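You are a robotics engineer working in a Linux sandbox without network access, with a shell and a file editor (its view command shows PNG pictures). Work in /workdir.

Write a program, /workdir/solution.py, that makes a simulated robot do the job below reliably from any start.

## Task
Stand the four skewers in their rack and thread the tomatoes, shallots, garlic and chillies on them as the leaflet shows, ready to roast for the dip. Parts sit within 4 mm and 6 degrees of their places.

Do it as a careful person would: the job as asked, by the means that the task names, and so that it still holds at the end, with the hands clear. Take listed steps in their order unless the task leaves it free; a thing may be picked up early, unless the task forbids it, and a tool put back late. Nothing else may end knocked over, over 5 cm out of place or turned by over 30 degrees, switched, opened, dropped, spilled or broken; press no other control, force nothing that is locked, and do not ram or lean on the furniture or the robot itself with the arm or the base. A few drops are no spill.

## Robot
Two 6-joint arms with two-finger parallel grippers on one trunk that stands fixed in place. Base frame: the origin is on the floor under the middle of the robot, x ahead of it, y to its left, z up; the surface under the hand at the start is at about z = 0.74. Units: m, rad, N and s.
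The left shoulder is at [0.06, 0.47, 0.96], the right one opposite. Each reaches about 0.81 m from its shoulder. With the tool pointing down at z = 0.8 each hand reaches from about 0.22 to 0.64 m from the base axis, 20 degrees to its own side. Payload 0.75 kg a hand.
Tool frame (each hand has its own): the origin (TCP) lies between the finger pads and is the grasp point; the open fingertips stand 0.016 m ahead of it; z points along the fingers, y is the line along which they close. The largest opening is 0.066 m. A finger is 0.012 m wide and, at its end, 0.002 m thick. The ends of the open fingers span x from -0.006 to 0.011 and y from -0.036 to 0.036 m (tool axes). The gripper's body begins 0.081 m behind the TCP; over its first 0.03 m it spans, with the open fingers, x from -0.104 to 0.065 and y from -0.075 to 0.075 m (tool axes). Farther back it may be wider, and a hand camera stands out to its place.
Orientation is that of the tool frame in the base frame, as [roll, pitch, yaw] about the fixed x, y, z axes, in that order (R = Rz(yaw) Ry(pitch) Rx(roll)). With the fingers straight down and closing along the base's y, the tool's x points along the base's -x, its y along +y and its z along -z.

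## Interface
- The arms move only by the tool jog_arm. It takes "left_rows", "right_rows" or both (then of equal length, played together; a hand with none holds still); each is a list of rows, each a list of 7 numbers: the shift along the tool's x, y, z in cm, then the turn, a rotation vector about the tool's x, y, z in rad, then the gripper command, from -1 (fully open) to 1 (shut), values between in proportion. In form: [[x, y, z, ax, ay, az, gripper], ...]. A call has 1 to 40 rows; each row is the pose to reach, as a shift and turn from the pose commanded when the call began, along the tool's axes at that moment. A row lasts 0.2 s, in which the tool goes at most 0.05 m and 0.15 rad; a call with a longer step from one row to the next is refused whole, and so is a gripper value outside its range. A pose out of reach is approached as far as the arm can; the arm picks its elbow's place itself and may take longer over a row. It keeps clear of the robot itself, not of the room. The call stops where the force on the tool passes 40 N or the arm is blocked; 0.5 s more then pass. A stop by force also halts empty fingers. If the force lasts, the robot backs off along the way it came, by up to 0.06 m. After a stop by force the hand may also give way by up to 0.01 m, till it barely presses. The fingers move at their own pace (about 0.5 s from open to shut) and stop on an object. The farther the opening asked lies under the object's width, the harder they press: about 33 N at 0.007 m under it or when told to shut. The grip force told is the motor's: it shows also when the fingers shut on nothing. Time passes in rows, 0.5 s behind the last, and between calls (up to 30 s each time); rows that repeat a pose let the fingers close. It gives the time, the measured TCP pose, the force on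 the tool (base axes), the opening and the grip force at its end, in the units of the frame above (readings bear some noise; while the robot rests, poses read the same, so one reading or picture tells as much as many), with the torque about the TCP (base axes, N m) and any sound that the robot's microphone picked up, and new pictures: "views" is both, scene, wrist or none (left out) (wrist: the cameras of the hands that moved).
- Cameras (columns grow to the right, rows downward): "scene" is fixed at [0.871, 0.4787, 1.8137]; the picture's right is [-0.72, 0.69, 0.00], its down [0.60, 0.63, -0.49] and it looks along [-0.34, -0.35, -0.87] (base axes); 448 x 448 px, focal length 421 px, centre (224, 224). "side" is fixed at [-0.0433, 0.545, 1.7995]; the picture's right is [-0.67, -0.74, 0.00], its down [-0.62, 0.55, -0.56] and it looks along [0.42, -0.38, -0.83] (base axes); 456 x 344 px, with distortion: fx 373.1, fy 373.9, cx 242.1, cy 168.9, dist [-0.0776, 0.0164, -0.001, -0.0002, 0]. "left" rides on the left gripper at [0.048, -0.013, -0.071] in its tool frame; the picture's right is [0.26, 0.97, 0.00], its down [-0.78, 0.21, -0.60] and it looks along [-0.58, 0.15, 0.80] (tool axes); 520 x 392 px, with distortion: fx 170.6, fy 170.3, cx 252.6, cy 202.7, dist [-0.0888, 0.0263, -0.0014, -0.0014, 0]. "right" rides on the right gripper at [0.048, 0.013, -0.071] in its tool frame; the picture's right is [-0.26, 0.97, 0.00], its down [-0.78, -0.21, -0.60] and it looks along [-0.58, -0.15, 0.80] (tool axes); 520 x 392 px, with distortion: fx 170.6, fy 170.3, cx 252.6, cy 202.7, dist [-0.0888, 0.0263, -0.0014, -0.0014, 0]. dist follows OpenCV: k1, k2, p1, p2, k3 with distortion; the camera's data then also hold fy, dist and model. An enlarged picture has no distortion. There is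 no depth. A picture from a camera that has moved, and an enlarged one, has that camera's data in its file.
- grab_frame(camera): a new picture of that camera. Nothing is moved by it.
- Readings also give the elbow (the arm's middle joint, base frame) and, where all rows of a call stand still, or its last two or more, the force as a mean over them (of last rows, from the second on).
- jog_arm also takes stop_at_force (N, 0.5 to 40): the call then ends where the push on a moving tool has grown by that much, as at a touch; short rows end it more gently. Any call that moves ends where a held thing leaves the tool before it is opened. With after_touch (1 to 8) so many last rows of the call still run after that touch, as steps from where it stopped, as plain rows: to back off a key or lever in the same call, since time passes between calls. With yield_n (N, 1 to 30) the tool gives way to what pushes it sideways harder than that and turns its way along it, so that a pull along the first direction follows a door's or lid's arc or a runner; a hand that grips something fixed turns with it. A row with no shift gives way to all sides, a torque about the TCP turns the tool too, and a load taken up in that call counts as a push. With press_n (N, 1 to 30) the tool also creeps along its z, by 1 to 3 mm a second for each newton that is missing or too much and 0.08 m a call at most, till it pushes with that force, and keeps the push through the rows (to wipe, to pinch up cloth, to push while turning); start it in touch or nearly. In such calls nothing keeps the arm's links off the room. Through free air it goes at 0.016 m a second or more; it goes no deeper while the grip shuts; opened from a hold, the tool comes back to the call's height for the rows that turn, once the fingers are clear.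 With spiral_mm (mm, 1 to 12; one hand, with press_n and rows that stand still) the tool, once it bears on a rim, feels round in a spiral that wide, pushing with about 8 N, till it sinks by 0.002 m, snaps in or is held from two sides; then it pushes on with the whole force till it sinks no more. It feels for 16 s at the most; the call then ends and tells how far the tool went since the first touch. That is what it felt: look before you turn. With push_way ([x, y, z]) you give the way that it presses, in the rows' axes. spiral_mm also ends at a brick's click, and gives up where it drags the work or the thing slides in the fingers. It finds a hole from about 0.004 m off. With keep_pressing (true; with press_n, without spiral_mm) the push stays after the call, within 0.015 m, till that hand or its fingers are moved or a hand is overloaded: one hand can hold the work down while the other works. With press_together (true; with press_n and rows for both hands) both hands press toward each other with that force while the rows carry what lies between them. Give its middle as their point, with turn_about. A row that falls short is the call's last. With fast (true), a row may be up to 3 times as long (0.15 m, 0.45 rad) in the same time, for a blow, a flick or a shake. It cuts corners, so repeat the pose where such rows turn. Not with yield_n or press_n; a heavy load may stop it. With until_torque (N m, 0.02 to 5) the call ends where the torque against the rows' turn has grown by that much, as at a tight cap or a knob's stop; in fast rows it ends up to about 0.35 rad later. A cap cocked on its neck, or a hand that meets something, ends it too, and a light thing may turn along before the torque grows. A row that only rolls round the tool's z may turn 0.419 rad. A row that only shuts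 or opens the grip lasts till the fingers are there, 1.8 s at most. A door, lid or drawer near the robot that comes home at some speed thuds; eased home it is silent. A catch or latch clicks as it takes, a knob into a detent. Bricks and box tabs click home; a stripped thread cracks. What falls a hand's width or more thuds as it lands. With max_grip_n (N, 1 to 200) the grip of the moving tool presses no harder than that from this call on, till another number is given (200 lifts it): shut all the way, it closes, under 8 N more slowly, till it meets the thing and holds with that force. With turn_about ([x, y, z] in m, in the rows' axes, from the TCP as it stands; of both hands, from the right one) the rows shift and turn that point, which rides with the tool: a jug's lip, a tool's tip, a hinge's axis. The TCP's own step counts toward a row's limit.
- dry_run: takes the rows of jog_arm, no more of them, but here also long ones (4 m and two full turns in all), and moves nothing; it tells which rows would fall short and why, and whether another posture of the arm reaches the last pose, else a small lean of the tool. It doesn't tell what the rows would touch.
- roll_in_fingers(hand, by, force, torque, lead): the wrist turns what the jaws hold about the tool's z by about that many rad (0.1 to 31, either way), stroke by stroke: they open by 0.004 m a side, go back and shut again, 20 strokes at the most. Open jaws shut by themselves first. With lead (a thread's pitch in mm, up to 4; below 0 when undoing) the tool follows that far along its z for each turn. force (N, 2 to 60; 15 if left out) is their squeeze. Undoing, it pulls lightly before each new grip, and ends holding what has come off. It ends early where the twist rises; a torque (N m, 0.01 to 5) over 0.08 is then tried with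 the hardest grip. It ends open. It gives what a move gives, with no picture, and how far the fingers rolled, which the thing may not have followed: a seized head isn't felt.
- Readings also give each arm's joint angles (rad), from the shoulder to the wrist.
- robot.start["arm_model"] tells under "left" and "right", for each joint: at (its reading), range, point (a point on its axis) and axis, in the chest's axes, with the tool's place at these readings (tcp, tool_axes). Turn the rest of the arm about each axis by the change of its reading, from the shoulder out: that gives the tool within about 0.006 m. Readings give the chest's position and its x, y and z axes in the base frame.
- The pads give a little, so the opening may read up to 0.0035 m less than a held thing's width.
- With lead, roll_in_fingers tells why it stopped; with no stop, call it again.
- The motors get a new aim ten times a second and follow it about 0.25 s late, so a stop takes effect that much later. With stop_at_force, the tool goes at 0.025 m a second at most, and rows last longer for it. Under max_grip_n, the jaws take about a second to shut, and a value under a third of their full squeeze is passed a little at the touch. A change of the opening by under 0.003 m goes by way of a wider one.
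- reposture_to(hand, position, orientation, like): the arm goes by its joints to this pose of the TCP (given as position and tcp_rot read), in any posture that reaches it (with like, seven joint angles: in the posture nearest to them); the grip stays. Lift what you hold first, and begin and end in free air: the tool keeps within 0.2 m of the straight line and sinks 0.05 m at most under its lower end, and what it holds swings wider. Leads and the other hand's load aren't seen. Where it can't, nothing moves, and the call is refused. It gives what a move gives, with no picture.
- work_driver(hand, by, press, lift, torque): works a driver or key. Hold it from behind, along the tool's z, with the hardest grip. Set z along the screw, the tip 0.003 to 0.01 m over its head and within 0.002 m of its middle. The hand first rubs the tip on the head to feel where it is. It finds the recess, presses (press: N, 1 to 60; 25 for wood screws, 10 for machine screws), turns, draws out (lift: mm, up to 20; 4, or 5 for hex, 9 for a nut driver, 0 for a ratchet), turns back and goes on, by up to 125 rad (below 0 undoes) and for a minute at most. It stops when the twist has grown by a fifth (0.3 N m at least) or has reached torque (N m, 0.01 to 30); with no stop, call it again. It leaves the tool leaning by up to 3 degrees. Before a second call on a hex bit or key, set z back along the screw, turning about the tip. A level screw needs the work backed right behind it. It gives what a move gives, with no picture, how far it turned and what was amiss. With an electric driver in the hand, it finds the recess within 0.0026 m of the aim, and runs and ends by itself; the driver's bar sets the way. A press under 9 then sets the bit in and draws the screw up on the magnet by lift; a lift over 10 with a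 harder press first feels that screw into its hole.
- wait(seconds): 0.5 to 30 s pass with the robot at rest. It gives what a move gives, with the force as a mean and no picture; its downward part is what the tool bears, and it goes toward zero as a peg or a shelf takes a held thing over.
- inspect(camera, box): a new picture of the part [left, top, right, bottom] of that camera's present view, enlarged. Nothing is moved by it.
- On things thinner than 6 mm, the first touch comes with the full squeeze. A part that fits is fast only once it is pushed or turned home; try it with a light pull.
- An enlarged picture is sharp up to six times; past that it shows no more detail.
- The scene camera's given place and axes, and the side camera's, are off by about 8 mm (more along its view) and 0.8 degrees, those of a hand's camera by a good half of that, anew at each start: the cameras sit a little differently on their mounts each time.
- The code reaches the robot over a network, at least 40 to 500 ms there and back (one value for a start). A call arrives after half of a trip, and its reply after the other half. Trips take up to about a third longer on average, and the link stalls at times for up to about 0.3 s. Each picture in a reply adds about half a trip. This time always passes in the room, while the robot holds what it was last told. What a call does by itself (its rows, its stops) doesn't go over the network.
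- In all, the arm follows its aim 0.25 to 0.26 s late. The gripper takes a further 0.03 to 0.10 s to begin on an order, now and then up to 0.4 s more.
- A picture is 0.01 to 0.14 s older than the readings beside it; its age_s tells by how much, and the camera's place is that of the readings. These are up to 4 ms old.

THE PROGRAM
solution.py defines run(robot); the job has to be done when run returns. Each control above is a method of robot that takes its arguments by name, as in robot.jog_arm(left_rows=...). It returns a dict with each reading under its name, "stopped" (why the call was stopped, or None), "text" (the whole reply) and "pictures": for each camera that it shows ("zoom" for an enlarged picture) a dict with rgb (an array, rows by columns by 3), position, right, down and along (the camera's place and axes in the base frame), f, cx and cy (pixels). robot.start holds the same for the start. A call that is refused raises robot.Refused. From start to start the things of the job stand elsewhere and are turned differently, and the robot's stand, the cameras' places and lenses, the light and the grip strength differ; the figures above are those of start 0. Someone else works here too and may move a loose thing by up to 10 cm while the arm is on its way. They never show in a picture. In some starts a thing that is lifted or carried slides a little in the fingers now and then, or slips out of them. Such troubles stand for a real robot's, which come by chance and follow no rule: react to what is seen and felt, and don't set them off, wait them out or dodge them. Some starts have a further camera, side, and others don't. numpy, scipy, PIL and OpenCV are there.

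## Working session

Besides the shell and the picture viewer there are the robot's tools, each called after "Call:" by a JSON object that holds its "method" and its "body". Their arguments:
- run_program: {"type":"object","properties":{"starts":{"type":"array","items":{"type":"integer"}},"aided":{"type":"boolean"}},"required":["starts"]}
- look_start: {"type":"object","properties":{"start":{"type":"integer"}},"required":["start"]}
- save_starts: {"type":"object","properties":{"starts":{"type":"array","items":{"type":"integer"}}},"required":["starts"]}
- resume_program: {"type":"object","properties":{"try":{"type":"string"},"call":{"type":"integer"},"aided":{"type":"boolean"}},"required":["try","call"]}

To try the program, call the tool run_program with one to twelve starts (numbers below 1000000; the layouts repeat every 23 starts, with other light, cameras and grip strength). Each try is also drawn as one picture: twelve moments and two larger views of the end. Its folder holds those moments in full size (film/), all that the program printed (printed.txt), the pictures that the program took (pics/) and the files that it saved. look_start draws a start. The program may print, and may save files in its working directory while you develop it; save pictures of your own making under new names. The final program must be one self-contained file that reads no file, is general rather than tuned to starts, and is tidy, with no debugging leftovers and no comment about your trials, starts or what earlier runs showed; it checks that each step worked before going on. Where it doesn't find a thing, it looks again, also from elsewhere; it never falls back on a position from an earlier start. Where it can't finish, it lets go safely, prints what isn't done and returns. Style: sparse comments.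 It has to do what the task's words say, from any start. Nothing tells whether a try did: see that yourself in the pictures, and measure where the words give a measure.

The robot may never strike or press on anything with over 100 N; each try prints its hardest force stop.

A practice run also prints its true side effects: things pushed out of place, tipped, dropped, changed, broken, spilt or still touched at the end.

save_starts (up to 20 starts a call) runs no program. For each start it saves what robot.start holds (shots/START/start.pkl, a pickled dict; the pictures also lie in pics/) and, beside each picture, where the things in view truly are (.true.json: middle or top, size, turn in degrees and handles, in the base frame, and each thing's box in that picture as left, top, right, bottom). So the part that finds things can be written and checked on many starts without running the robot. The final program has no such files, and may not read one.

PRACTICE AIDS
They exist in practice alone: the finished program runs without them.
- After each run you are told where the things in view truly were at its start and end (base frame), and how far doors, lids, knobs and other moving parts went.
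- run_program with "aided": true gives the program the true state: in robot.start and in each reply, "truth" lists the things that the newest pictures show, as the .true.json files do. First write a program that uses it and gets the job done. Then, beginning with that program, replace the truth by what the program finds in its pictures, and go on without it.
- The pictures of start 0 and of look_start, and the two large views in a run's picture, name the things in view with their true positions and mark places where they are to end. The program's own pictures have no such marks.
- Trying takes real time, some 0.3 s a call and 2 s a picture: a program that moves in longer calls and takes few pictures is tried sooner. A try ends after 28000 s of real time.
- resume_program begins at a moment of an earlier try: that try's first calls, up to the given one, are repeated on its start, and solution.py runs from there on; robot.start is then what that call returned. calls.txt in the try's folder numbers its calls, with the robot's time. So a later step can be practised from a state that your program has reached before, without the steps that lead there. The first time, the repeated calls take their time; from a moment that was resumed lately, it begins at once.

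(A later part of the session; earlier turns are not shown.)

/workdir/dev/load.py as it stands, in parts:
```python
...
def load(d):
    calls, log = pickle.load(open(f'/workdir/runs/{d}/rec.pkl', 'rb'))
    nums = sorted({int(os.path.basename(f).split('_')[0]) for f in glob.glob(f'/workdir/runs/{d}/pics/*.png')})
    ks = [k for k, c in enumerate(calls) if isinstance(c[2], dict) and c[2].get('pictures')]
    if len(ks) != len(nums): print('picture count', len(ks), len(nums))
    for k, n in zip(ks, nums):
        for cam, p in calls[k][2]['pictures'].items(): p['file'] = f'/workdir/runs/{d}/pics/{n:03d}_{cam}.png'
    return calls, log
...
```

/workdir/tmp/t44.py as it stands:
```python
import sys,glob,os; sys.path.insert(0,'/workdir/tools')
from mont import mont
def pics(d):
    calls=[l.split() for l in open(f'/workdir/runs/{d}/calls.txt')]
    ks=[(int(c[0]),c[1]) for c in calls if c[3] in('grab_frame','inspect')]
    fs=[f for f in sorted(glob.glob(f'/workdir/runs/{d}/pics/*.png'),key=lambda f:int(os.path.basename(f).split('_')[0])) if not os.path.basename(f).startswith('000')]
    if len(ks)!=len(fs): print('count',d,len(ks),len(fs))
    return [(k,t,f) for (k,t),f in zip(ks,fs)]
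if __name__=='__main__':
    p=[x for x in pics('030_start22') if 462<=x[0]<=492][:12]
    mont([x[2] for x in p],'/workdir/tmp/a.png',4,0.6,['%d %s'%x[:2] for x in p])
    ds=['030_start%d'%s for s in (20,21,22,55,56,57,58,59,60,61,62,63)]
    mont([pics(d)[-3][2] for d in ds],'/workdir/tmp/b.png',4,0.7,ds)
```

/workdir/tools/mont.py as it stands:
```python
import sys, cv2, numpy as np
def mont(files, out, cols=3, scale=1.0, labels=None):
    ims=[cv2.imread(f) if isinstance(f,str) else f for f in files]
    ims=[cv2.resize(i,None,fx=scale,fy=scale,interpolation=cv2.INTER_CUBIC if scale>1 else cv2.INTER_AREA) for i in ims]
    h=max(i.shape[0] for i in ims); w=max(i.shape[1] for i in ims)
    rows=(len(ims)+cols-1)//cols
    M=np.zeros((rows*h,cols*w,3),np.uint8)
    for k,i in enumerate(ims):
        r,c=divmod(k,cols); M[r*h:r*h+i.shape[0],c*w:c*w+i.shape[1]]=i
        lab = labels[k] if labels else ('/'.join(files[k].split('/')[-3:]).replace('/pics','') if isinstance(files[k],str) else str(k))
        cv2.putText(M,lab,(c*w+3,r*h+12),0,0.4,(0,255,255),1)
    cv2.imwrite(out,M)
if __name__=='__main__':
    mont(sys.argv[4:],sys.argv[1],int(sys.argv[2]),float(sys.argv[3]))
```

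```bash
cd /workdir && sed -n 470,849p parts/80_job.py
```

```text
    def easiest_yaw(self, arm, goal):
        yaws = goal_yaws(arm.load.kind, goal)
        costs = goal_effort(self.scene, arm, arm.load, goal, self.tool_for(arm, goal.point, yaws), arm.width)
        return yaws[costs.argmin()], costs.min()

    def lay_down(self, arm, goal):
        self.travel(arm, lifted(self.tool_for(arm, goal.point, goal.yaw), HOVER))
        doubt = 0.004 * np.isinf(self.spot_load(arm))
        arm.lower(self.tool_for(arm, goal.point + doubt * UP, goal.yaw))
        self.release(arm)

    def set_upright(self, arm, side, keep_off):
        """Lays the load down turned so far that it stands, or topples, with that side up."""
        thing = arm.load
        pose = choose_righting(self.scene, self.arms, arm, side, keep_off)
        self.travel(arm, lifted(pose, HOVER))
        falling = np.cross(thing.pose.axes @ side, UP)
        toppling = thing.kind.pointed and norm(falling) > 0.3
        arm.lower(lifted(pose, -0.002 * toppling))
        note('  set', (arm.pose().point - pose.point) * 1000)  # dev
        arm.holds(None, None)
        thing.pose = Pose(thing.point, expm(falling) @ thing.pose.axes)
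        width, back = arm.width, unit(np.cross(falling, UP)) * toppling
        if toppling:
            # The lower finger slides out from under it while the upper one draws its top over.
            arm.swing(back, 0.0025)
            arm.opening = width + 0.004
            arm.swing(back, 0.013)
        arm.opening = width + 0.012
        arm.move(arm.pose().point + 0.006 * back + 0.005 * abs(pose.axes[2, 1]) * UP, pose.axes, step=0.003)
        arm.opening = min(width + 0.02, WIDEST)
        arm.move(arm.pose().point - 0.025 * pose.axes[:, 2] + 0.003 * UP, pose.axes, step=0.005)
        self.rise(arm)
        self.look_from_above(arm, thing.point, thing.point[2] + 0.07)
        self.spot(arm, thing)

    def turn_round(self, arm):
        pose = choose_turn(self.scene, self.arms, arm)
        self.travel(arm, lifted(pose, HOVER))
        arm.lower(lifted(pose, 0.002))
        self.release(arm)

    def aim(self, arm, end, point, yaw, tolerance):
        """Brings the load, upright, with its lower end to a point."""
        for attempt in range(5):
            changed = self.spot_load(arm)
            if np.isinf(changed):
                raise BadHold('the %s does not sit well in the fingers' % arm.load.kind.name)
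            miss = arm.load.point + end * arm.load.pose.axes[:, 2] - point
            if attempt and changed < 0.001 and norm(miss[:2]) < tolerance and abs(miss[2]) < 0.005:
                note('  aimed', miss * 1000)  # dev
                return
            pose = self.tool_for(arm, point - end * UP, yaw)
            if arm.spare(*pose) < 0.05:
                raise BadHold('the %s cannot be brought upright' % arm.load.kind.name)
            arm.settle(pose, 0.0012, 0.004, arm.hold.point + end * arm.hold.axes[:, 2])
        raise Trouble('the %s could not be lined up' % arm.load.kind.name)

    def enter(self, arm, height):
        """Lowers the load to a height and checks that nothing held it up."""
        pose = lifted(arm.pose(), height - arm.load.point[2])
        arm.move(*pose, step=0.005)
        if arm.pose().point[2] - pose.point[2] > 0.003:
            arm.move(*pose, step=0.005)
        changed = self.guard_shift(arm) if arm.load.kind is SKEWER else self.spot_load(arm)
        note('  entered', (arm.pose().point - pose.point) * 1000, changed * 1000)  # dev
        if changed > 0.0035:
            raise BadHold('the %s was pushed askew as it went in' % arm.load.kind.name)
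        if arm.load.point[2] - height > 0.004:
            raise Trouble('the %s did not go in' % arm.load.kind.name)

    def stand_skewer(self, arm, socket):
        skewer, scene = arm.load, self.scene
        goal = self.goal(SKEWER, socket)
        yaw = self.easiest_yaw(arm, goal)[0]
        self.check_rack(arm, socket, lifted(self.tool_for(arm, goal.point, yaw), HOVER))
        self.travel(arm, lifted(self.tool_for(arm, scene.sockets()[socket], yaw), HOVER))
        self.spot_rack([arm.look(), arm.look(scene.sockets()[socket] + 0.02 * UP, 0.12)])
        foot = scene.sockets()[socket]
        mouth = foot + (SOCKET_TOP - SEAT) * UP
        self.aim(arm, 0, mouth + 0.008 * UP, yaw, 0.002)
        self.enter(arm, mouth[2] - 0.011)
        left = arm.lower(self.tool_for(arm, foot, yaw))
        note('  stood', (skewer.point - foot) * 1000)  # dev
        if left > 0.008:
            raise Trouble('the skewer did not go home')
        self.release(arm)
        skewer.socket, skewer.pose = socket, Pose(foot, np.eye(3))
        self.review(arm, socket)

    def thread(self, arm, socket):
        kind = arm.load.kind
        goal = self.goal(kind, socket)
        yaw = self.easiest_yaw(arm, goal)[0]
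        self.check_rack(arm, socket, lifted(self.tool_for(arm, goal.point, yaw), goal.lift))
        goal = self.goal(kind, socket)
        yaw += wrap(goal.yaw - yaw, kind.period or 1e-9)
        hover = lifted(self.tool_for(arm, goal.point, yaw), goal.lift)
        views = []
        for pose in sorted(asides(arm, hover), key=lambda pose: norm(pose.point - arm.pose().point)):
            self.travel(arm, pose)
            views.append(arm.look(goal.skewer.point + 0.125 * UP, 0.11))
        foot = self.spot_skewer(views, socket)
        tip = tip_of(goal.skewer)
        arm.move(*self.tool_for(arm, tip + (kind.half + 0.014) * UP, yaw), step=0.012)
        self.aim(arm, -kind.half, tip + 0.007 * UP, yaw, 0.0015)
        self.enter(arm, tip[2] + kind.half - 0.014)
        self.seat(arm, socket, yaw, foot)

    def seat(self, arm, socket, yaw, foot=None):
        """Slides the load down its skewer, which that also sets upright."""
        piece = arm.load
        goal = self.goal(piece.kind, socket, foot)
        piece.socket = socket
        pose = self.tool_for(arm, goal.point, yaw)
        pose = lifted(pose, shortfall(goal, pose))
        arm.move(*lifted(pose, 0.005), step=0.01)
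        arm.settle(lifted(pose, 0.004), 0.0012, 0.004, arm.hold.point, tries=3)
        left = arm.lower(pose)
        self.check_pierced(arm, goal.skewer)
        note('  down', shortfall(goal, self.tool_for(arm, goal.point, yaw)) * 1000, (arm.pose().point - pose.point) * 1000, np.degrees(logm(arm.pose().axes @ pose.axes.T)))  # dev
        if left > 0.006:
            raise Trouble('the %s did not slide down' % piece.kind.name)
        self.release(arm)
        piece.pose = upright((goal.point, yaw))
        self.review(arm, socket)

    def draw_rack(self, drag):
        scene, arm, grip = self.scene, drag.arm, drag.grip
        self.travel(arm, lifted(carry(upright(scene.rack), grip), HOVER + 0.02), 0.05)
        self.spot_rack([arm.look()])
        if norm(scene.rack.point - drag.way[0].point) > 0.01 or abs(scene.rack.yaw - drag.way[0].yaw) > 0.1:
            return
        pose = carry(upright(scene.rack), grip)
        arm.move(*lifted(pose, 0.03))
        arm.settle(lifted(pose, 0.03), 0.002, 0.006, tries=3)
        arm.lower(pose)
        self.rack_seen = False
        arm.set_opening(0, max_grip_n=200)
        note('  rack grip', arm.side, grip.point, arm.width * 1000)  # dev
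        if not 0.022 < arm.width < 0.032:
            raise Trouble('the fingers missed the rack')
        way = np.array([arm.joints(*carry(upright(place), grip)) for place in drag.way])
        try:
            arm.follow(np.linspace(way[:-1], way[1:], 3)[1:].swapaxes(0, 1).reshape(-1, 6))
            arm.follow([2 * way[-1] - arm.q])
        finally:
            point, axes = carry(arm.pose(), invert(grip))
            scene.shift_rack(Place(point, yaw_of(axes)))
        note('  drawn', (arm.pose().point - arm.pose(way[-1]).point) * 1000)  # dev
        self.release(arm)


class Job(Cook):
    """The steps of the leaflet, in their order."""

    def __init__(self, robot):
        super().__init__(robot)
        self.refusal = robot.Refused
        self.errand = self.good_rack = None
        self.searches = 0
        self.unchecked, self.finished = set(), False

    def fetch(self, thing, socket, keep_off=()):
        """Takes up a thing for a socket or, with no socket, to clear the rack's way."""
        thing.fetches += 1
        goal = None if socket is None else self.goal(thing.kind, socket)
        grip = choose_grip(self.scene, self.arms, thing, goal, keep_off)
        note(thing.kind.name, thing.point, socket, grip.arm.side, np.degrees(np.arccos(-(thing.pose.axes @ grip.pose.axes)[2, 2])), grip.use, grip.sweep, grip.cost, grip.arm.reply['clock'])  # dev
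        self.errand = Errand(socket, grip.cost + 6 if grip.use is DIRECT else 0, keep_off, thing.next_up())
        if self.take(thing, grip) and thing.socket is not None:
            if grip.use is DIRECT:
                yaw = yaw_of(thing.pose.axes)
                turn = wrap(goal.yaw - yaw, thing.kind.period or 1e-9)
                if abs(turn) < rad(30):
                    return self.seat(grip.arm, socket, yaw + turn)
            self.rise(grip.arm)
            thing.socket = None

    def doubt_stacks(self):
        self.unchecked = {t.socket for t in self.scene.mounted()}

    def carry_on(self, kind):
        """Takes up the next thing. One that lies at the rack is moved off first, which may brush the skewers."""
        thing, socket = self.next_pair(kind)
        if kind is not SKEWER and beyond(self.scene.rack, RACK_SIZE, thing.point) < 0.012:
            self.doubt_stacks()
            socket = None
        self.fetch(thing, socket)

    def mend(self, piece):
        """Seats a piece again, or takes it off if those under it may have been knocked round with it."""
        piece.mendings += 1
        if piece.twisted:
            self.unchecked.add(piece.socket)
        self.fetch(piece, None if piece.twisted else piece.socket)

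    def deliver(self, arm):
        kind = arm.load.kind
        socket, limit, keep_off, side = self.errand
        goal = None if socket is None else self.goal(kind, socket)
        self.errand = self.errand._replace(limit=limit - 1.5)
        if arm.load.fallen() and limit <= 0:
            self.turn_round(arm)
        elif kind is SKEWER and limit > -4:
            costs = {k: self.easiest_yaw(arm, self.goal(kind, k))[1] + 5 * (k != socket)
                     for k in self.open_sockets(kind)}
            self.stand_skewer(arm, min(costs, key=costs.get))
        elif arm.load.tipped:
            self.set_upright(arm, side, keep_off)
        elif goal and self.easiest_yaw(arm, goal)[1] < limit:
            self.thread(arm, socket)
        else:
            self.lay_down(arm, choose_stop(self.scene, self.arms, arm, goal, keep_off))

    def open_sockets(self, kind):
        return [k for k in range(len(SOCKETS)) if len(self.scene.stack(k)) == (SKEWER, *KINDS).index(kind)]

    def candidates(self, kind):
        return [t for t in self.scene.loose(kind) if t.fetches < MOST_FETCHES]

    def pair_costs(self, things, sockets):
        """The effort of taking each thing up, and of taking it straight to each socket."""
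        scene, kind = self.scene, things[0].kind
        picks = np.array([[pick_effort(scene, arm, t)[0] for arm in self.arms] for t in things])
        puts = np.array([[put_effort(scene, arm, things[0], self.goal(kind, k)) for arm in self.arms] for k in sockets])
        return picks.min((1, 2)), (picks[:, None] + puts).min((2, 3))

    def next_skewer(self):
        """The sockets far from the holder come first; a skewer may be handed on to them from a nearer one."""
        scene = self.scene
        far = norm(scene.sockets() - scene.holder.point)
        sockets = sorted(self.open_sockets(SKEWER), key=lambda k: -far[k])
        things = self.candidates(SKEWER) + [t for t in scene.mounted() if len(scene.stack(t.socket)) == 1]
        things = [t for t in things if t.fallen()] or things
        costs = self.pair_costs(things, sockets)[1] + 4 * np.arange(len(sockets))
        for row, thing in zip(costs, things):
            if thing.socket is not None:
                row += np.where(far[sockets] > far[thing.socket], 4, np.inf)
        row, column = np.unravel_index(costs.argmin(), costs.shape)
        return things[row], sockets[column]

    def next_pair(self, kind):
        """The loose thing and the open socket to do next."""
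        if kind is SKEWER:
            return self.next_skewer()
        sockets, things = self.open_sockets(kind), self.candidates(kind)
        if any(t.tipped for t in things):
            return next(t for t in things if t.tipped), sockets[0]
        picks, direct = self.pair_costs(things, sockets)
        costs = np.minimum(direct, np.minimum(picks, 99)[:, None] + 6)
        rows, columns = linear_sum_assignment(costs)
        best = costs[rows, columns].argmin()
        return things[rows[best]], sockets[columns[best]]

    def place_rack(self):
        """One step towards a rack that both arms can work at; False if it stands well."""
        rack, good = self.scene.rack, self.good_rack
        if good and norm(rack.point - good.point) + 0.1 * abs(rack.yaw - good.yaw) < 0.012:
            return False
        drag = choose_drag(self.scene, self.arms)
        if not drag:
            self.good_rack = rack
            return False
        note('rack', rack.point, np.degrees(rack.yaw), drag.way[-1].point, np.degrees(drag.way[-1].yaw), len(drag.blocking))  # dev
        if drag.blocking:
            self.fetch(drag.blocking[0], None, drag.way)
        else:
            self.draw_rack(drag)
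        return True

    def advance(self):
        """Does the next thing that is due; False when nothing is."""
        scene = self.scene
        lost = [t for t in scene.things if t.lost]
        askew = [t for t in scene.mounted() if t.askew and t.mendings < 3 and t is scene.stack(t.socket)[-1]]
        due = [kind for kind in (SKEWER, *KINDS) if self.open_sockets(kind)]
        at_hand = [kind for kind in due if self.candidates(kind)]
        if not self.scene_seen:
            self.take_stock()
        elif not self.rack_seen:
            self.search_rack()
        elif self.active and self.active.load:
            self.deliver(self.active)
        elif lost:
            self.search(lost[0])
        elif askew:
            self.mend(askew[0])
        elif self.unchecked:
            socket = self.unchecked.pop()
            if scene.stack(socket):
                self.review(self.nearest_arm(scene.sockets()[socket]), socket)
        elif due and due[0] not in at_hand and self.searches < 2:
            self.searches += 1
            self.scene_seen = False
        elif at_hand:
            if not self.place_rack():
                self.carry_on(at_hand[0])
        elif not self.finished:
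            self.finished = True
            self.doubt_stacks()
        else:
            return False
        return True

    def back_off(self):
        """Gets the hand clear after a mishap."""
        arm = self.active
        if not arm.load:
            arm.set_opening(max(arm.opening, arm.width + 0.014))
        self.rise(arm)
        if arm.load:
            arm.load.socket = None

    def work(self):
        mishaps, shaken, most = 0, False, 0
        for _ in range(MOST_STEPS):
            try:
                if shaken:
                    shaken = False
                    self.back_off()
                elif not self.scene:
                    self.survey(0.01 * (mishaps > 0) * heading(2.0 * mishaps))
                elif not self.advance():
                    return
            except (Trouble, self.refusal) as trouble:
                note('TROUBLE', trouble)  # dev
                mishaps += 1
                if mishaps > MOST_MISHAPS:
                    raise
                if isinstance(trouble, BadHold):
                    self.errand = self.errand._replace(limit=min(self.errand.limit, 0))
                if self.active:
                    self.active.shunned.append(self.active.q)
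                    shaken = True
                    if self.scene and beyond(self.scene.rack, RACK_SIZE, self.active.pose().point) < 0.08:
                        self.doubt_stacks()
            # Postures in which something went wrong are shunned until the job has got further.
            if self.scene and len(self.scene.mounted()) > most:
                most = len(self.scene.mounted())
                for arm in self.arms:
                    arm.shunned.clear()

    def wind_up(self):
        """Puts down whatever is held and takes the hand away."""
        arm = self.active
        for _ in range(3):
            try:
                if arm.load:
                    self.lay_down(arm, choose_stop(self.scene, self.arms, arm, None))
                self.back_off()
                return self.park(arm)
            except (Trouble, self.refusal) as trouble:
                print('Could not clear the hand:', trouble)

    def left_undone(self):
        if not self.scene:
            return ['the things were not found']
        stacks = [self.scene.stack(socket) for socket in range(len(SOCKETS))]
        return (['place %d has no %s' % (k + 1, kind.name) for k, stack in enumerate(stacks)
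                 for kind in (SKEWER, *KINDS)[len(stack):]]
                + ['the %s at place %d is not seen to sit right' % (t.kind.name, t.socket + 1)
                   for stack in stacks for t in stack if t.askew or t.lost])

    def run(self):
        try:
            self.work()
        except Exception as error:
            print('Gave up:', repr(error))
            TEXT.append(_tb.format_exc())  # dev
        if self.active:
            self.wind_up()
        undone = self.left_undone()
        print('Not done: ' + '; '.join(undone) if undone else 'All four skewers are threaded.')
        print('troubles', sum('TROUBLE' in x for x in TEXT))  # dev


def run(robot):
    Job(robot).run()
```

```bash
cd /workdir && cat tmp/t60.py; cat parts/60_scene.py; ls runs 2>/dev/null | tail -3; ls -d */ | head -20
```

```text
import sys; sys.path.insert(0,'/workdir/dev')
from survey import *
from multiprocessing import Pool
def one(d):
    calls,log=load(d); rb=Fake(calls); A=[Arm(rb,h) for h in('left','right')]
    cal=[l for l in log if l[0]=='cal'][0]
    for a,e in zip(A,cal[1]): a.errors=e
    r=pickle.load(open('/workdir/tmp/t52.pkl','rb'))[d]
    sc=Scene.__new__(Scene); sc.tray,sc.board,sc.leaflet,sc.front=Place(r[0],r[1]),Place(r[2],r[3]),Place(r[4],r[5]),r[6]
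    sc.counter=Place(sc.tray.point+COUNTER_CORNER,0.0); sc.rack=Place(*cal[3])
    byname={k.name:k for k in (SKEWER,*KINDS)}
    sc.things=[Thing(byname[n],*p) for n,p in cal[2]]
    sk=np.array([t.point for t in sc.things if t.kind is SKEWER]); v=sk[sk[:,1].argmax()]-sk[sk[:,1].argmin()]
    sc.holder=Place(np.r_[sk.mean(0)[:2],TABLE],np.arctan2(v[1],v[0]))
    edge=rim(RACK_SIZE,0,0,0)[:,:3]
    gap=lambda p:sc.over_trays(p.point+edge@rot(2,-p.yaw)).min()*1000
    eff=lambda p:rack_efforts(sc,A,p.point[None],np.array([p.yaw]))[0]
    out='%s start gap %3.0f eff %5.1f'%(d,gap(sc.rack),eff(sc.rack))
    for _ in range(3):
        dr=choose_drag(sc,A)
        if not dr: break
        out+=' | len %3.0f gap %3.0f/%3.0f eff %4.1f blk %d'%(norm(dr.way[-1].point-dr.way[0].point)*1000,min(gap(p) for p in dr.way[2:]),gap(dr.way[-1]),eff(dr.way[-1]),len(dr.blocking))
        sc.things=[t for t in sc.things if t not in dr.blocking]
        sc.shift_rack(dr.way[-1])
    return out
if __name__=='__main__':
    import types
    class U(pickle.Unpickler): pass
    for o in Pool(2).map(one,list(pickle.load(open('/workdir/tmp/t52.pkl','rb')))): print(o)


def moved(beads, pose):
    return np.c_[pose[0] + beads[:, :3] @ pose[1].T, beads[:, 3:]]


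def upright(place):
    return Pose(place[0], rot(2, place[1]))


def rim(size, top, radius=0.003, thickness=0.0035):
    x, y = (size - thickness) / 2
    xs, ys = (np.linspace(-k, k, int(k / 0.005)) for k in (x, y))
    return np.r_[lattice(xs, [-y, y], [top - radius], [radius]), lattice([-x, x], ys, [top - radius], [radius])]


# Obstacles are sets of beads: x, y, z, radius.
RACK_BEADS = np.r_[rim(RACK_SIZE, RIM), lattice(SOCKETS[:, 0], [0], [0.012, 0.022], [0.015])]
TRAY_BEADS = rim(TRAY_SIZE, RIM)
HOLDER_BEADS = np.concatenate([rim(HOLDER_SIZE, top, 0.006, 0.012) for top in (HOLDER_TOP, HOLDER_TOP - 0.01)])
LEAFLET_BEADS = moved(lattice([0.012], np.linspace(-0.205, 0.205, 17), np.linspace(0, 0.29, 12), [0.015]),
                      (np.zeros(3), rot(1, rad(25))))
# The kitchen counter beside the table, from its top corner; that corner as reckoned from the tray.
COUNTER_BEADS = lattice(*[way * np.arange(0.017, 0.16, 0.035) for way in (-1, 1, -1)], [0.032])
COUNTER_CORNER = np.array([-0.195, 0.305, 0.17])


def tip_heading(rack_yaw):
    """Where the tips are to point; the rack looks the same from both sides, so away from the robot."""
    return wrap(rack_yaw + TIP_ANGLE + rad(45), np.pi) - rad(45)


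class Thing:
    def __init__(self, kind, point, axes):
        self.kind, self.pose = kind, Pose(point, axes)
        self.socket = None
        self.lost = self.askew = self.twisted = self.tipped = self.hemmed = False
        self.fetches = self.mendings = self.sought = 0
        self.size = 1.0

    @property
    def point(self):
        return self.pose.point

    def fallen(self):
        return self.kind is SKEWER and self.pose.axes[2, 2] < 0.7

    def next_up(self):
        """The side that is to come up next, in its own frame; turning it over takes two goes."""
        return np.array([0.0, 1.0, 0.0]) if self.pose.axes[2, 2] < -0.5 else UP

    def hulls(self, pose=None):
        return [moved(hull, pose or self.pose) for hull in self.kind.hulls]


class Scene:
    """What is known to lie where."""

    def __init__(self, views):
        self.things, self.holder = [], None
        self.rack = find_rack(views)
        self.leaflet = find_leaflet(views)
        self.find_fixtures(views)
        self.counter = Place(self.tray.point + COUNTER_CORNER, 0.0)

    def find_fixtures(self, views):
        self.shift_rack(find_rack(views))
        self.board, self.tray = find_trays(views)
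        corners = slab(*TRAY_SIZE, 0, 0)
        self.front = min(moved(corners, upright(tray))[:, 0].min() for tray in (self.board, self.tray))
        if sum(t.kind is SKEWER for t in self.mounted()) < len(SOCKETS):
            self.holder = find_holder(views, self.board) or self.holder
        if not self.holder:
            raise Trouble('the skewers were not found')

    def shift_rack(self, place):
        """Notes the rack's new place; whatever stands on it goes with it."""
        yaw = tip_heading(place.yaw) - TIP_ANGLE
        if self.mounted():
            yaw = self.rack.yaw + wrap(place.yaw - self.rack.yaw, np.pi)
        place = Place(np.r_[place.point[:2], np.clip(place.point[2], TABLE - 0.004, TABLE + 0.004)], yaw)
        motion = carry(upright(place), invert(upright(self.rack)))
        for thing in self.mounted():
            thing.pose = carry(motion, thing.pose)
        self.rack = place

    def mounted(self):
        return [t for t in self.things if t.socket is not None]

    def loose(self, *kinds):
        return [t for t in self.things if t.socket is None and t.kind in kinds]

    def lacks(self, kind):
        return sum(t.kind is kind for t in self.things) < len(SOCKETS)

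    def over_trays(self, points):
        return np.minimum(beyond(self.board, TRAY_SIZE, points), beyond(self.tray, TRAY_SIZE, points))

    def floor(self, points):
        return TABLE + PLATE * (self.over_trays(points) < 0)

    def resting_height(self, kind, point):
        """The height of a vegetable's middle, unless it may lie on something."""
        gap = self.over_trays(point)
        near = min(beyond(self.rack, RACK_SIZE, point), beyond(self.holder, HOLDER_SIZE, point))
        clear = (gap > 0.012 or gap < -0.022) and near > 0.01
        return self.floor(point) + kind.half if clear else None

    def sockets(self):
        return moved(SOCKETS + SEAT * UP, upright(self.rack))

    def stack(self, socket):
        return sorted((t for t in self.things if t.socket == socket), key=lambda t: t.point[2])

    def obstacles(self, ignore=(), rack=True):
        fixed = [(TRAY_BEADS, self.board), (TRAY_BEADS, self.tray), (HOLDER_BEADS, self.holder),
                 (LEAFLET_BEADS, self.leaflet), (COUNTER_BEADS, self.counter)] + [(RACK_BEADS, self.rack)] * rack
        return np.concatenate([moved(beads, upright(place)) for beads, place in fixed]
                              + [moved(t.kind.beads, t.pose) for t in self.things if t not in ignore])


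def box(xs, ys, zs):
    return lattice(xs, ys, zs) / 1000


def faces(points):
    return np.unique(ConvexHull(points).equations.round(6), axis=0).astype(np.float32)


PALM = [box((-30, 30), (-75, 75), (-125, -81)), box((-104, 0), (-24, 24), (-140, -83)),
        box((30, 67), (-36, 36), (-115, -62)), box((-48, 48), (-48, 48), (-235, -110))]
STAND_CORNER, MAST_RADIUS, SHOULDER_RADIUS = np.array([0.176, 0.823]), 0.11, 0.105
PALM_FACES = [faces(piece) for piece in PALM]
FINGER_FACES = [faces(BLADE + [0, 0, 0.001]), faces(KNUCKLE)]


def clearance(arm, pose, opening, beads, load=None, shutting=False):
    """Least gap between the beads and the hand, its forearm and its load, for each of many poses."""
    points, axes = pose
    opening = np.broadcast_to(opening, len(points))
    gaps = np.empty(len(points))
    q = arm.joints(points, axes)
    for k in range(0, len(points), 200):
        p, a = points[k:k + 200], axes[k:k + 200]
        wrist = p - HAND * a[..., 2]
        back = -(rot(2, q[k:k + 200, 0]) @ rot(1, q[k:k + 200, 1] + q[k:k + 200, 2]))[..., 2]
        corners = p[:, None] + np.concatenate(PALM) @ a.transpose(0, 2, 1)
        stand = corners[..., ::2] - STAND_CORNER
        shoulder = norm((corners - arm.base)[..., :2]) - SHOULDER_RADIUS + np.maximum(corners[..., 2] - 1.0, 0)
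        low = np.min([corners[..., 2].min(-1) - TABLE - PLATE, norm(wrist[:, :2]) - MAST_RADIUS, shoulder.min(-1),
                      (norm(np.maximum(stand, 0)) + np.minimum(stand.max(-1), 0)).min(-1) - 0.015], 0)
        i, j = np.nonzero(norm(beads[:, :3] - p[:, None]) < 0.11 + 2 * np.clip(beads[:, 2] - p[:, 2:] + 0.04, 0, 0.15))
        local = np.einsum('ki,kij->kj', beads[j, :3] - p[i], a[i]).astype(np.float32)
        side = np.c_[local[:, 0], np.abs(local[:, 1]) - opening[k + i] / 2, local[:, 2]]
        if shutting:
            side[:, 1] = np.maximum(side[:, 1], 0)
        gap = np.min([(side @ f[:, :3].T + f[:, 3]).max(-1, initial=-1) for f in FINGER_FACES]
                     + [(local @ f[:, :3].T + f[:, 3]).max(-1, initial=-1) for f in PALM_FACES], 0)
        offset = beads[j, :3] - wrist[i]
        along = np.clip((offset * back[i]).sum(-1), 0, FOREARM)
        gap = np.minimum(gap, norm(offset - along[:, None] * back[i]) - 0.04)
        if load is not None:
            gap = np.minimum(gap, (norm(local[:, None] - load[:, :3]) - load[:, 3]).min(-1, initial=1))
            low = np.minimum(low, (p[:, 2:] + a[:, 2] @ load[:, :3].T - load[:, 3]).min(-1) - TABLE)
        np.minimum.at(low, i, gap - beads[j, 3])
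        gaps[k:k + 200] = low
    return gaps
035_start96
035_start97
035_start98
dev/
parts/
pics/
runs/
shots/
start0/
tmp/
tools/
```

```bash
cd /workdir && cat tmp/t64.py; cat tmp/t52.py | head -40; cat dev/build.sh
```

```text
import sys,json; sys.path.insert(0,'/workdir/tmp'); sys.path.insert(0,'/workdir/tools')
from t44 import pics
from mont import mont
out=sys.argv[1]; fs=[];ls=[]
for spec in sys.argv[2:]:
    d,a,b=spec.split(':')
    for x in pics(d):
        if int(a)<=x[0]<=int(b):
            c=json.load(open(x[2][:-4]+'.json'))
            fs.append(x[2]); ls.append('%s %d %s'%(d.split('start')[1],x[0],' '.join('%.2f'%v for v in c['position'])))
mont(fs[:48],out,8,0.4,ls)
import sys; sys.path.insert(0,'/workdir/dev')
from survey import *
import pickle
from multiprocessing import Pool
def one(d):
    try:
        calls,A,views,sc,groups,kinds,places,axes=survey(d)
    except Exception as e:
        return d,None
    return d,(sc.tray.point,sc.tray.yaw,sc.board.point,sc.board.yaw,sc.leaflet.point,sc.leaflet.yaw,sc.front,np.array(places),[k.name for k in kinds])
if __name__=='__main__':
    R=dict(Pool(4).map(one,sys.argv[1:]))
    pickle.dump(R,open('tmp/t52.pkl','wb'))
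    for d,r in R.items():
        if r: print(d,'tray',r[0][:2].round(3),round(np.degrees(r[1])),'board',r[2][:2].round(3),round(np.degrees(r[3])),'leaf',r[4][:2].round(3),round(np.degrees(r[5])),'front %.3f'%r[6],'ymax',r[7][r[7][:,1].argmax()][:2].round(3))
        else: print(d,None)
#!/bin/bash
cd /workdir
if [ "$1" = final ]; then cat parts/*.py | grep -v '# dev$' > solution.py; else cat parts/*.py dev/rec.py > solution.py; fi
python -c "import solution" && wc -l solution.py
```

```bash
cd /workdir && ls runs/035_start102 | head; ls runs/035_start102/pics | head -8; cat dev/survey.py | head -50; cat tmp/t44.py | head -20; head -5 runs/035_start102/calls.txt | cut -c1-300; nproc
```

```text
calls.txt
film
film.png
pics
printed.txt
solution.py
000_left.json
000_left.png
000_right.json
000_right.png
000_scene.json
000_scene.png
000_side.json
000_side.png
"""Offline re-run of the survey of recorded runs."""
import sys,time; sys.path.insert(0,'/workdir/dev')
from load import *
G=lib(); G['note']=lambda *a:None; G['LOG']=[]; globals().update({k:v for k,v in G.items() if not k.startswith('__')})
def survey(d):
    calls,log=load(d); rb=Fake(calls); arms={h:Arm(rb,h) for h in('left','right')}; A=list(arms.values())
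    views={};tips={}
    for h,a in arms.items():
        if d.startswith('011'):
            ks=[l[2] for l in log if l[1]=='survey' and l[0]==h]; cs=[l[2] for l in log if l[1]=='fing' and l[0]==h]
        else:
            ks=[k for k,c in enumerate(calls) if c[0]=='grab_frame' and c[1]['camera']==h][:12]; cs=[k for k,c in enumerate(calls) if c[0]=='inspect' and c[1]['camera']==h][:4]
        views[a]=[view_of(G,arms,calls,k,h) for k in ks]; a.white=grey_point(views[a]); tips[a]=fingertips([view_of(G,arms,calls,k,h) for k in cs])
    groups=calibrate(A,views,tips); axes=None; places=adjust(A,groups,tips); sc=Scene(sum(views.values(),[]))
    kinds=[g[0].kind for g in groups]; places=adjust(A,groups,tips,[sc.resting_height(k,p) for k,p in zip(kinds,places)])
    return calls,A,views,sc,groups,kinds,places,axes
if __name__=='__main__':
  for d in sys.argv[1:]:
    t0=time.time(); calls,A,views,sc,groups,kinds,places,axes=survey(d)
    both=sum(len({s.view.arm for s in g})==2 for g in groups)
    T=calls[0][2].get('truth',[]); e=[]
    for k,p in zip(kinds,places):
        ts=[np.array(t['centre']) for t in T if k.name in t['name'] and norm(np.array(t['centre'])-p)<0.03]
        if ts: e.append(p-ts[0])
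    e=np.array(e)*1000
    print(d,[kinds.count(k) for k in KINDS],'rays',sum(map(len,groups)),'both',both,'off',e.mean(0).round(1) if len(e) else '','sd',e.std(0).round(1) if len(e) else '','%.0fs'%(time.time()-t0))
import sys,glob,os; sys.path.insert(0,'/workdir/tools')
from mont import mont
def pics(d):
    calls=[l.split() for l in open(f'/workdir/runs/{d}/calls.txt')]
    ks=[(int(c[0]),c[1]) for c in calls if c[3] in('grab_frame','inspect')]
    fs=[f for f in sorted(glob.glob(f'/workdir/runs/{d}/pics/*.png'),key=lambda f:int(os.path.basename(f).split('_')[0])) if not os.path.basename(f).startswith('000')]
    if len(ks)!=len(fs): print('count',d,len(ks),len(fs))
    return [(k,t,f) for (k,t),f in zip(ks,fs)]
if __name__=='__main__':
    p=[x for x in pics('030_start22') if 462<=x[0]<=492][:12]
    mont([x[2] for x in p],'/workdir/tmp/a.png',4,0.6,['%d %s'%x[:2] for x in p])
    ds=['030_start%d'%s for s in (20,21,22,55,56,57,58,59,60,61,62,63)]
    mont([pics(d)[-3][2] for d in ds],'/workdir/tmp/b.png',4,0.7,ds)
1 0.9 s reposture_to
2 1.7 s reposture_to
3 5.0 s jog_arm
4 7.1 s jog_arm
5 7.2 s grab_frame
2
```

```bash
cd /workdir && cat parts/10_kin.py | sed -n 40,112p; cat parts/20_arm.py; cat parts/40_models.py
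```

```text
def heading(angle):
    return np.stack([np.cos(angle), np.sin(angle), np.zeros_like(angle)], -1)


def rot(axis, angle):
    angle = np.asarray(angle, float)
    i, j = (axis + 1) % 3, (axis + 2) % 3
    m = np.zeros(angle.shape + (3, 3))
    m[..., axis, axis] = 1
    m[..., i, i] = m[..., j, j] = np.cos(angle)
    m[..., j, i] = np.sin(angle)
    m[..., i, j] = -np.sin(angle)
    return m


def expm(vector):
    return Rotation.from_rotvec(vector).as_matrix()


def logm(matrix):
    return Rotation.from_matrix(matrix).as_rotvec()


def yaw_of(axes):
    return np.arctan2(axes[1, 0] - axes[0, 1], axes[0, 0] + axes[1, 1])


def tool_axes(azimuth, tilt, lean=0.0):
    """Fingers down, tipped towards the azimuth by tilt and across it by lean."""
    return rot(2, azimuth) @ rot(0, lean) @ rot(1, np.pi - np.asarray(tilt))


def carry(frame, pose):
    """A pose given in a frame, in that frame's parent."""
    return Pose(frame[0] + (frame[1] @ pose[0][..., None])[..., 0], frame[1] @ pose[1])


def invert(pose):
    back = np.swapaxes(pose[1], -1, -2)
    return Pose(-(back @ pose[0][..., None])[..., 0], back)


def lifted(pose, height):
    return Pose(pose[0] + np.asarray(height)[..., None] * UP, pose[1])


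# Arm kinematics, from the shoulder.
UPPER_ARM, FOREARM, HAND, BEND = 0.3059, 0.300, 0.1997, 0.1963
JOINT_MIN = np.array([-3.0, -1.80, 0.24, -2.96, 0.03, -2.96])
JOINT_MAX = np.array([3.0, 1.218, 3.09, 2.96, 2.19, 2.96])
JOINT_SPARE = np.array([0.1, 0.04, 0.45, 0.25, 0.2, 0.25])


def forward(q):
    waist = rot(2, q[..., 0])
    fore = waist @ rot(1, q[..., 1] + q[..., 2])
    axes = fore @ rot(2, q[..., 3]) @ rot(1, q[..., 4]) @ rot(2, q[..., 5])
    upper = waist @ rot(1, q[..., 1] + BEND)
    return upper[..., 2] * UPPER_ARM + fore[..., 2] * FOREARM + axes[..., 2] * HAND, axes


def inverse(point, axes):
    wrist = point - HAND * axes[..., 2]
    waist = np.arctan2(wrist[..., 1], wrist[..., 0])
    cosine = (norm(wrist) ** 2 - UPPER_ARM ** 2 - FOREARM ** 2) / (2 * UPPER_ARM * FOREARM)
    elbow = np.arccos(np.clip(cosine, -1, 1))
    upper = np.arctan2(norm(wrist[..., :2]), wrist[..., 2]) - np.arctan2(
        FOREARM * np.sin(elbow), UPPER_ARM + FOREARM * np.cos(elbow))
    m = np.swapaxes(rot(2, waist) @ rot(1, upper + elbow), -1, -2) @ axes
    return np.stack([waist, upper - BEND, elbow + BEND, np.arctan2(m[..., 1, 2], m[..., 0, 2]),
                     np.arccos(np.clip(m[..., 2, 2], -1, 1)), np.arctan2(m[..., 2, 1], -m[..., 2, 0])], -1)


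# Joint friction and sag, in rad at a typical load.
FRICTION = np.array([3.0, 17.0, 8.0, 3.0, 3.8, 3.5]) / 1000
SAG = np.array([0.0, -21.5, -7.0, 0.0, 0.0, 0.0]) / 1000
WIDEST = 0.0661
FINGERTIP = np.array([0.009, 0.0, 0.0146])


def joint_loads(q):
    elbow = UPPER_ARM * np.sin(q[..., 1] + BEND)
    fore = FOREARM * np.sin(q[..., 1] + q[..., 2])
    tip = norm(forward(q)[0][..., :2])
    loads = np.ones(q.shape)
    loads[..., 1] = (2.5 * elbow + 1.5 * fore + tip) / 1.225
    loads[..., 2] = (1.5 * fore + tip - elbow) / 0.75
    return loads


class Arm:
    """One arm. Poses are true ones: its errors are learnt by calibrate()."""

    def __init__(self, robot, side):
        self.robot, self.side = robot, side
        start = robot.start
        self.base = np.array(start['arm_model'][side]['point'][1]) + start['chest position']
        self.errors = np.zeros(15)
        self.white = np.zeros(2)
        self.lag_error = np.zeros((2, 6))
        self.opening = WIDEST
        self.load = self.hold = None
        self.shunned = []
        self.read(start)
        self.sent = self.q.copy()
        picture = start['pictures'][side]
        point, axes = forward(self.q)
        self.mount = axes.T @ (picture['position'] - point - self.base), axes.T @ picture_axes(picture)

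    def read(self, reply):
        self.reply = reply
        axes = Rotation.from_euler('xyz', reply[self.side + '_tcp_rot']).as_matrix()
        self.q = inverse(np.array(reply[self.side + '_position']) - self.base, axes)
        self.width = reply[self.side + '_grip_width']
        self.holds(self.load, self.hold)

    def holds(self, thing, hold):
        self.load, self.hold = thing, hold
        if thing:
            thing.pose = carry(self.pose(), hold)

    def lose(self):
        self.load.lost = True
        self.holds(None, None)

    def pose(self, q=None):
        point, axes = forward((self.q if q is None else q) + self.errors[:6])
        return Pose(point + self.base + self.errors[6:9], axes)

    def joints(self, point, axes):
        return inverse(point - self.base - self.errors[6:9], axes) - self.errors[:6]

    def eye(self):
        """The camera's place and axes in the tool frame."""
        return self.mount[0] + self.errors[9:12], expm(self.errors[12:]) @ self.mount[1]

    def spare(self, point, axes):
        """How far the pose lies inside the joint ranges; 1 is comfortable, 0 the limit."""
        q = self.joints(point, axes)
        return (np.minimum(q - JOINT_MIN, JOINT_MAX - q) / JOINT_SPARE).min(-1)

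    def slack(self):
        """The aim that puts no push on the joints, so that they don't creep."""
        return self.q + SAG * joint_loads(self.q)

    def resync(self):
        """Makes the robot's command a known one again."""
        point, axes = forward(self.slack())
        self.sent = inverse(point, axes)
        try:
            self.read(self.robot.reposture_to(
                hand=self.side, position=(point + self.base).tolist(),
                orientation=Rotation.from_matrix(axes).as_euler('xyz').tolist(),
                like=list(self.reply[self.side + '_joint angles'])))
        except self.robot.Refused:
            self.sent = self.q.copy()

    def send(self, aims, **options):
        """Plays joint aims as rows."""
        path = [self.sent]
        for aim in np.clip(aims, JOINT_MIN, JOINT_MAX):
            (a, b), (first, second) = forward(np.array([path[-1], aim]))
            count = int(max(norm(b - a) / 0.042, norm(logm(first.T @ second)) / 0.135, norm(aim - path[-1]) / 0.3)) + 1
            path.extend(np.linspace(path[-1], aim, count + 1)[1:])
        grip = float(np.clip(1 - 2 * self.opening / WIDEST, -1, 1))
        for k in range(0, len(path) - 1, 40):
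            part = np.array(path[k:k + 41])
            points, axes = forward(part)
            rows = np.c_[100 * (points[1:] - points[0]) @ axes[0], logm(axes[0].T @ axes[1:]),
                         np.full(len(part) - 1, grip)]
            self.read(self.robot.jog_arm(**{self.side + '_rows': rows.tolist()}, **options))
            self.sent = part[-1]
            stopped = self.reply['stopped'] or ('a row fell short' if 'out of reach' in self.reply['text'] else None)
            slipped = self.load and ('left the tool' in (stopped or '') or self.width < self.load.kind.thinnest)
            if slipped:
                self.lose()
            if stopped:
                self.resync()
            if stopped or slipped:
                raise Trouble(stopped or 'the %s hand lost its load' % self.side)

    def follow(self, path):
        """Moves along joint readings, leading each joint by its friction."""
        path = np.vstack([self.q, path])
        if path[-1, 2] < min(JOINT_MIN[2] + 0.03, path[0, 2]):
            raise Trouble('a place is out of reach of the %s hand' % self.side)
        path[1:] = np.clip(path[1:], JOINT_MIN, JOINT_MAX)
        way = np.zeros(path.shape)
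        for k in range(1, len(path)):
            ahead = path[min(k + 1, len(path) - 1)] - path[k - 1]
            way[k] = np.clip(way[k - 1] + ahead / 0.0015, -1, 1)
        loads = joint_loads(path)
        lead = loads * SAG + np.abs(loads) * FRICTION * way
        learnt = np.maximum(way, 0) * self.lag_error[1] + np.maximum(-way, 0) * self.lag_error[0]
        aims = path + lead + learnt
        self.send(aims[[*range(1, len(path)), -1]])
        if norm(self.pose().point - self.pose(path[-1]).point) > 0.03:
            self.resync()
            raise Trouble('the %s hand did not get where it was sent' % self.side)
        driven = (np.abs(way[-1]) == 1) & (way[-1] * (self.q - path[0]) > 0.001)
        for joint in np.flatnonzero(driven):
            seen = np.clip(self.sent[joint] - self.q[joint] - lead[-1, joint], -0.012, 0.012)
            row = self.lag_error[int(way[-1, joint] > 0)]
            row[joint] += 0.4 * (seen - row[joint])

    def line(self, point, axes, step=0.03, start=None):
        """Joint path along a straight line."""
        start, start_axes = start or self.pose()
        turn = logm(start_axes.T @ axes)
        count = int(max(norm(point - start) / step, norm(turn) / 0.1)) + 1
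        t = np.linspace(0, 1, count + 1)[:, None]
        return np.unwrap(self.joints(start + t * (point - start), start_axes @ expm(t * turn)), axis=0)

    def move(self, point, axes, step=0.03):
        self.follow(self.line(point, axes, step)[1:])

    def settle(self, pose, tolerance, height, tip=np.zeros(3), tries=6):
        """Corrects until tip, a point on the tool, is that near its place, across and in height."""
        def misses(q):
            point, axes = self.pose(q)
            gap = (pose.point + pose.axes @ tip - point - axes @ tip) / [tolerance, tolerance, height]
            return np.r_[gap, logm(pose.axes @ axes.T) / 0.025]

        def size(miss):
            return max(norm(miss[:2]), abs(miss[2]), norm(miss[3:]))

        for _ in range(tries):
            miss = misses(self.q)
            if size(miss) < 1:
                return
            jacobian = np.array([miss - misses(self.q + 1e-5 * e) for e in np.eye(6)]).T / 1e-5
            # The shoulder and the elbow stick the most, so they are used last.
            for joints in ([0, 3, 4, 5], [0, 2, 3, 4, 5], [0, 1, 2, 3, 4, 5]):
                step = np.zeros(6)
                system = np.r_[jacobian[:, joints] * [[3], [3], [1], [1], [1], [1]], 10 * np.eye(len(joints))]
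                step[joints] = np.linalg.lstsq(system, np.r_[miss * [3, 3, 1, 1, 1, 1], step[joints]], rcond=None)[0]
                if size(miss - jacobian @ step) < 0.7:
                    break
            if norm(miss[:3] * [tolerance, tolerance, height]) > 0.012:
                self.move(*pose, step=0.012)
            else:
                self.follow([self.q + step])

    def lower(self, pose, tolerance=0.0012):
        """Goes down to a pose, the last bit in short moves so as not to overshoot."""
        for share in (0.004, 0, 0):
            if self.pose().point[2] - pose.point[2] > share + tolerance:
                self.move(*lifted(pose, share), step=0.008)
        return self.pose().point[2] - pose.point[2]

    def swing(self, way, distance):
        """Draws the tool along the table by the base joint alone, so that it keeps its height."""
        start = self.pose().point
        tangent = np.cross(UP, start - self.base)
        turn = np.r_[np.sign(way @ tangent) / norm(tangent), np.zeros(5)]
        for _ in range(4):
            left = distance - (self.pose().point - start) @ way
            if left > 0.002:
                self.send(self.sent + np.minimum(np.arange(1, 6) / 4, 1)[:, None] * left * turn)

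    def set_opening(self, opening, **options):
        self.opening = min(opening, WIDEST)
        self.send([self.slack()] * (3 if opening else 6), **options)

    def look(self, point=None, span=0.1):
        """A picture; with a point, enlarged to show that span around it."""
        if point is None:
            return View(self, self.robot.grab_frame(camera=self.side)['pictures'][self.side])
        whole = View(self, self.robot.start['pictures'][self.side])
        ring = whole.project(point + span / 2 * heading(np.arange(8) * np.pi / 4) @ whole.axes.T)
        low, high = ring.min(0), ring.max(0)
        half = whole.size / 2 * np.clip(((high - low) / whole.size).max(), 1 / 6, 1)
        middle = np.clip((low + high) / 2, half, whole.size - half)
        window = np.round(np.r_[middle - half, middle + half]).astype(int).tolist()
        return View(self, self.robot.inspect(camera=self.side, box=window)['pictures']['zoom'])


TABLE = 0.740
PLATE = 0.005


def circle(radius, z, count=24):
    return radius * heading(np.arange(count) * 2 * np.pi / count) + z * UP


def globe(radii, heights, oval=1.0):
    rings = [circle(r, side * z, 28) for r, z in zip(radii, heights) for side in (1, -1)]
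    return np.concatenate(rings) * [oval, 1 / oval, 1]


def loft(xs, ys, widths, heights, half):
    ring = circle(1, 0, 20)[:, [2, 0, 1]]
    points = np.concatenate([ring * [0, w, h] + [x, y, 0] for x, y, w, h in zip(xs, ys, widths, heights)])
    return np.c_[points[:, :2], np.clip(points[:, 2], -half, half)]


def slab(length, width, low, high, corner=0.001):
    ring = circle(corner, 0, 16)
    ring = ring + np.sign(ring + [1e-9, 2e-9, 0]) * [length / 2 - corner, width / 2 - corner, 0]
    return np.r_[ring + low * UP, ring + high * UP]


def cylinder(radius, low, high):
    return np.r_[circle(radius, low), circle(radius, high)]


def lattice(*ranges):
    return np.stack(np.meshgrid(*ranges, indexing='ij'), -1).reshape(-1, len(ranges))


def plane(xs, ys):
    return lattice(xs, ys, [0.0]).reshape(len(xs), len(ys), 3)


class Kind:
    """A vegetable, in mm from the middle of its hole. Its heading repeats after period;
    patch and slender bound its look from afar; fussy is how ill it takes a grip askew;
    beads (x, y, z, radius) stand for its bulk."""
    squeeze, grip = 12, 0.0

    def __init__(self, name, colour, period, patch, slender, fussy, points, beads, stem=None, soft=0.0):
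        self.name, self.colour, self.period, self.fussy = name, colour, period, fussy
        self.patch, self.slender, self.soft = patch, slender, soft
        self.pointed = period > np.pi
        self.points, self.beads = points / 1000, np.array(beads) / 1000
        self.hulls = [self.points]
        self.half = self.points[:, 2].max()
        self.reach = norm(self.points[:, :2]).max()
        self.thinnest = 1.4 * self.half
        self.parts = [Part(self.points, colour, 60)] + [
            Part(circle(0.0048, side * (self.half - 0.0003)), None, 20, facing=side * UP) for side in (1, -1)]
        if stem is not None:
            self.parts[0] = self.parts[0]._replace(behind=stem / 1000)
            self.parts.append(Part(stem / 1000, is_green, 20, self.points))

    def held(self, hold):
        """Its parts as they look when the fingers squeeze it."""
        squash = np.eye(3) + self.soft * (0.5 * np.outer(UP, UP) - np.outer(hold.axes[1], hold.axes[1]))
        return [part._replace(points=part.points @ squash) for part in self.parts]
```

```bash
cd /workdir && cat runs/035_start102/printed.txt | head; python - <<'E'
import sys; sys.path.insert(0,'/workdir/tools')
from mont import mont
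import glob
fs=sorted(glob.glob('/workdir/runs/035_start102/film/*'))
print(fs)
mont(['/workdir/runs/035_start102/pics/000_scene.png',fs[-1],fs[-2]],'/workdir/tmp/a.png',3,1.2,['start','e','e2'])
E
python - <<'E'
import pickle
R=pickle.load(open('/workdir/tmp/t52.pkl','rb'))
for d,r in R.items():
    if r and 'start10' in d: print(d,r[:7]); print([(k,p.round(3).tolist()) for k,p in zip(r[8],r[7])])
E
```

```text
Gave up: Trouble('no way to bring a garlic to its place')
Not done: place 1 has no chilli; place 2 has no garlic; place 2 has no chilli; place 3 has no chilli; place 4 has no chilli
['/workdir/runs/035_start102/film/00_0s.png', '/workdir/runs/035_start102/film/01_37s.png', '/workdir/runs/035_start102/film/02_86s.png', '/workdir/runs/035_start102/film/03_169s.png', '/workdir/runs/035_start102/film/04_292s.png', '/workdir/runs/035_start102/film/05_405s.png', '/workdir/runs/035_start102/film/06_622s.png', '/workdir/runs/035_start102/film/07_854s.png', '/workdir/runs/035_start102/film/08_1058s.png', '/workdir/runs/035_start102/film/09_1242s.png', '/workdir/runs/035_start102/film/10_1528s.png', '/workdir/runs/035_start102/film/11_1734s.png']
019_start10 (array([0.546, 0.334, 0.74 ]), np.float64(-0.017453292519943295), array([ 0.55139522, -0.30298628,  0.74      ]), np.float64(-0.10691430376315479), array([0.801, 0.049, 0.74 ]), np.float64(-0.03490658503988659), np.float64(0.3686350680084867))
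[('tomato', [0.518, 0.296, 0.761]), ('garlic', [0.614, 0.317, 0.754]), ('shallot', [0.51, 0.166, 0.753]), ('shallot', [0.532, 0.432, 0.758]), ('garlic', [0.449, 0.347, 0.753]), ('garlic', [0.594, 0.496, 0.748]), ('shallot', [0.418, 0.023, 0.753]), ('tomato', [0.573, 0.16, 0.757]), ('tomato', [0.413, 0.421, 0.762]), ('shallot', [0.436, 0.141, 0.753]), ('chilli', [0.566, -0.097, 0.748]), ('chilli', [0.464, -0.083, 0.748]), ('tomato', [0.679, 0.151, 0.757]), ('chilli', [0.555, -0.445, 0.748]), ('chilli', [0.541, -0.37, 0.753]), ('garlic', [0.74, 0.279, 0.748])]
```

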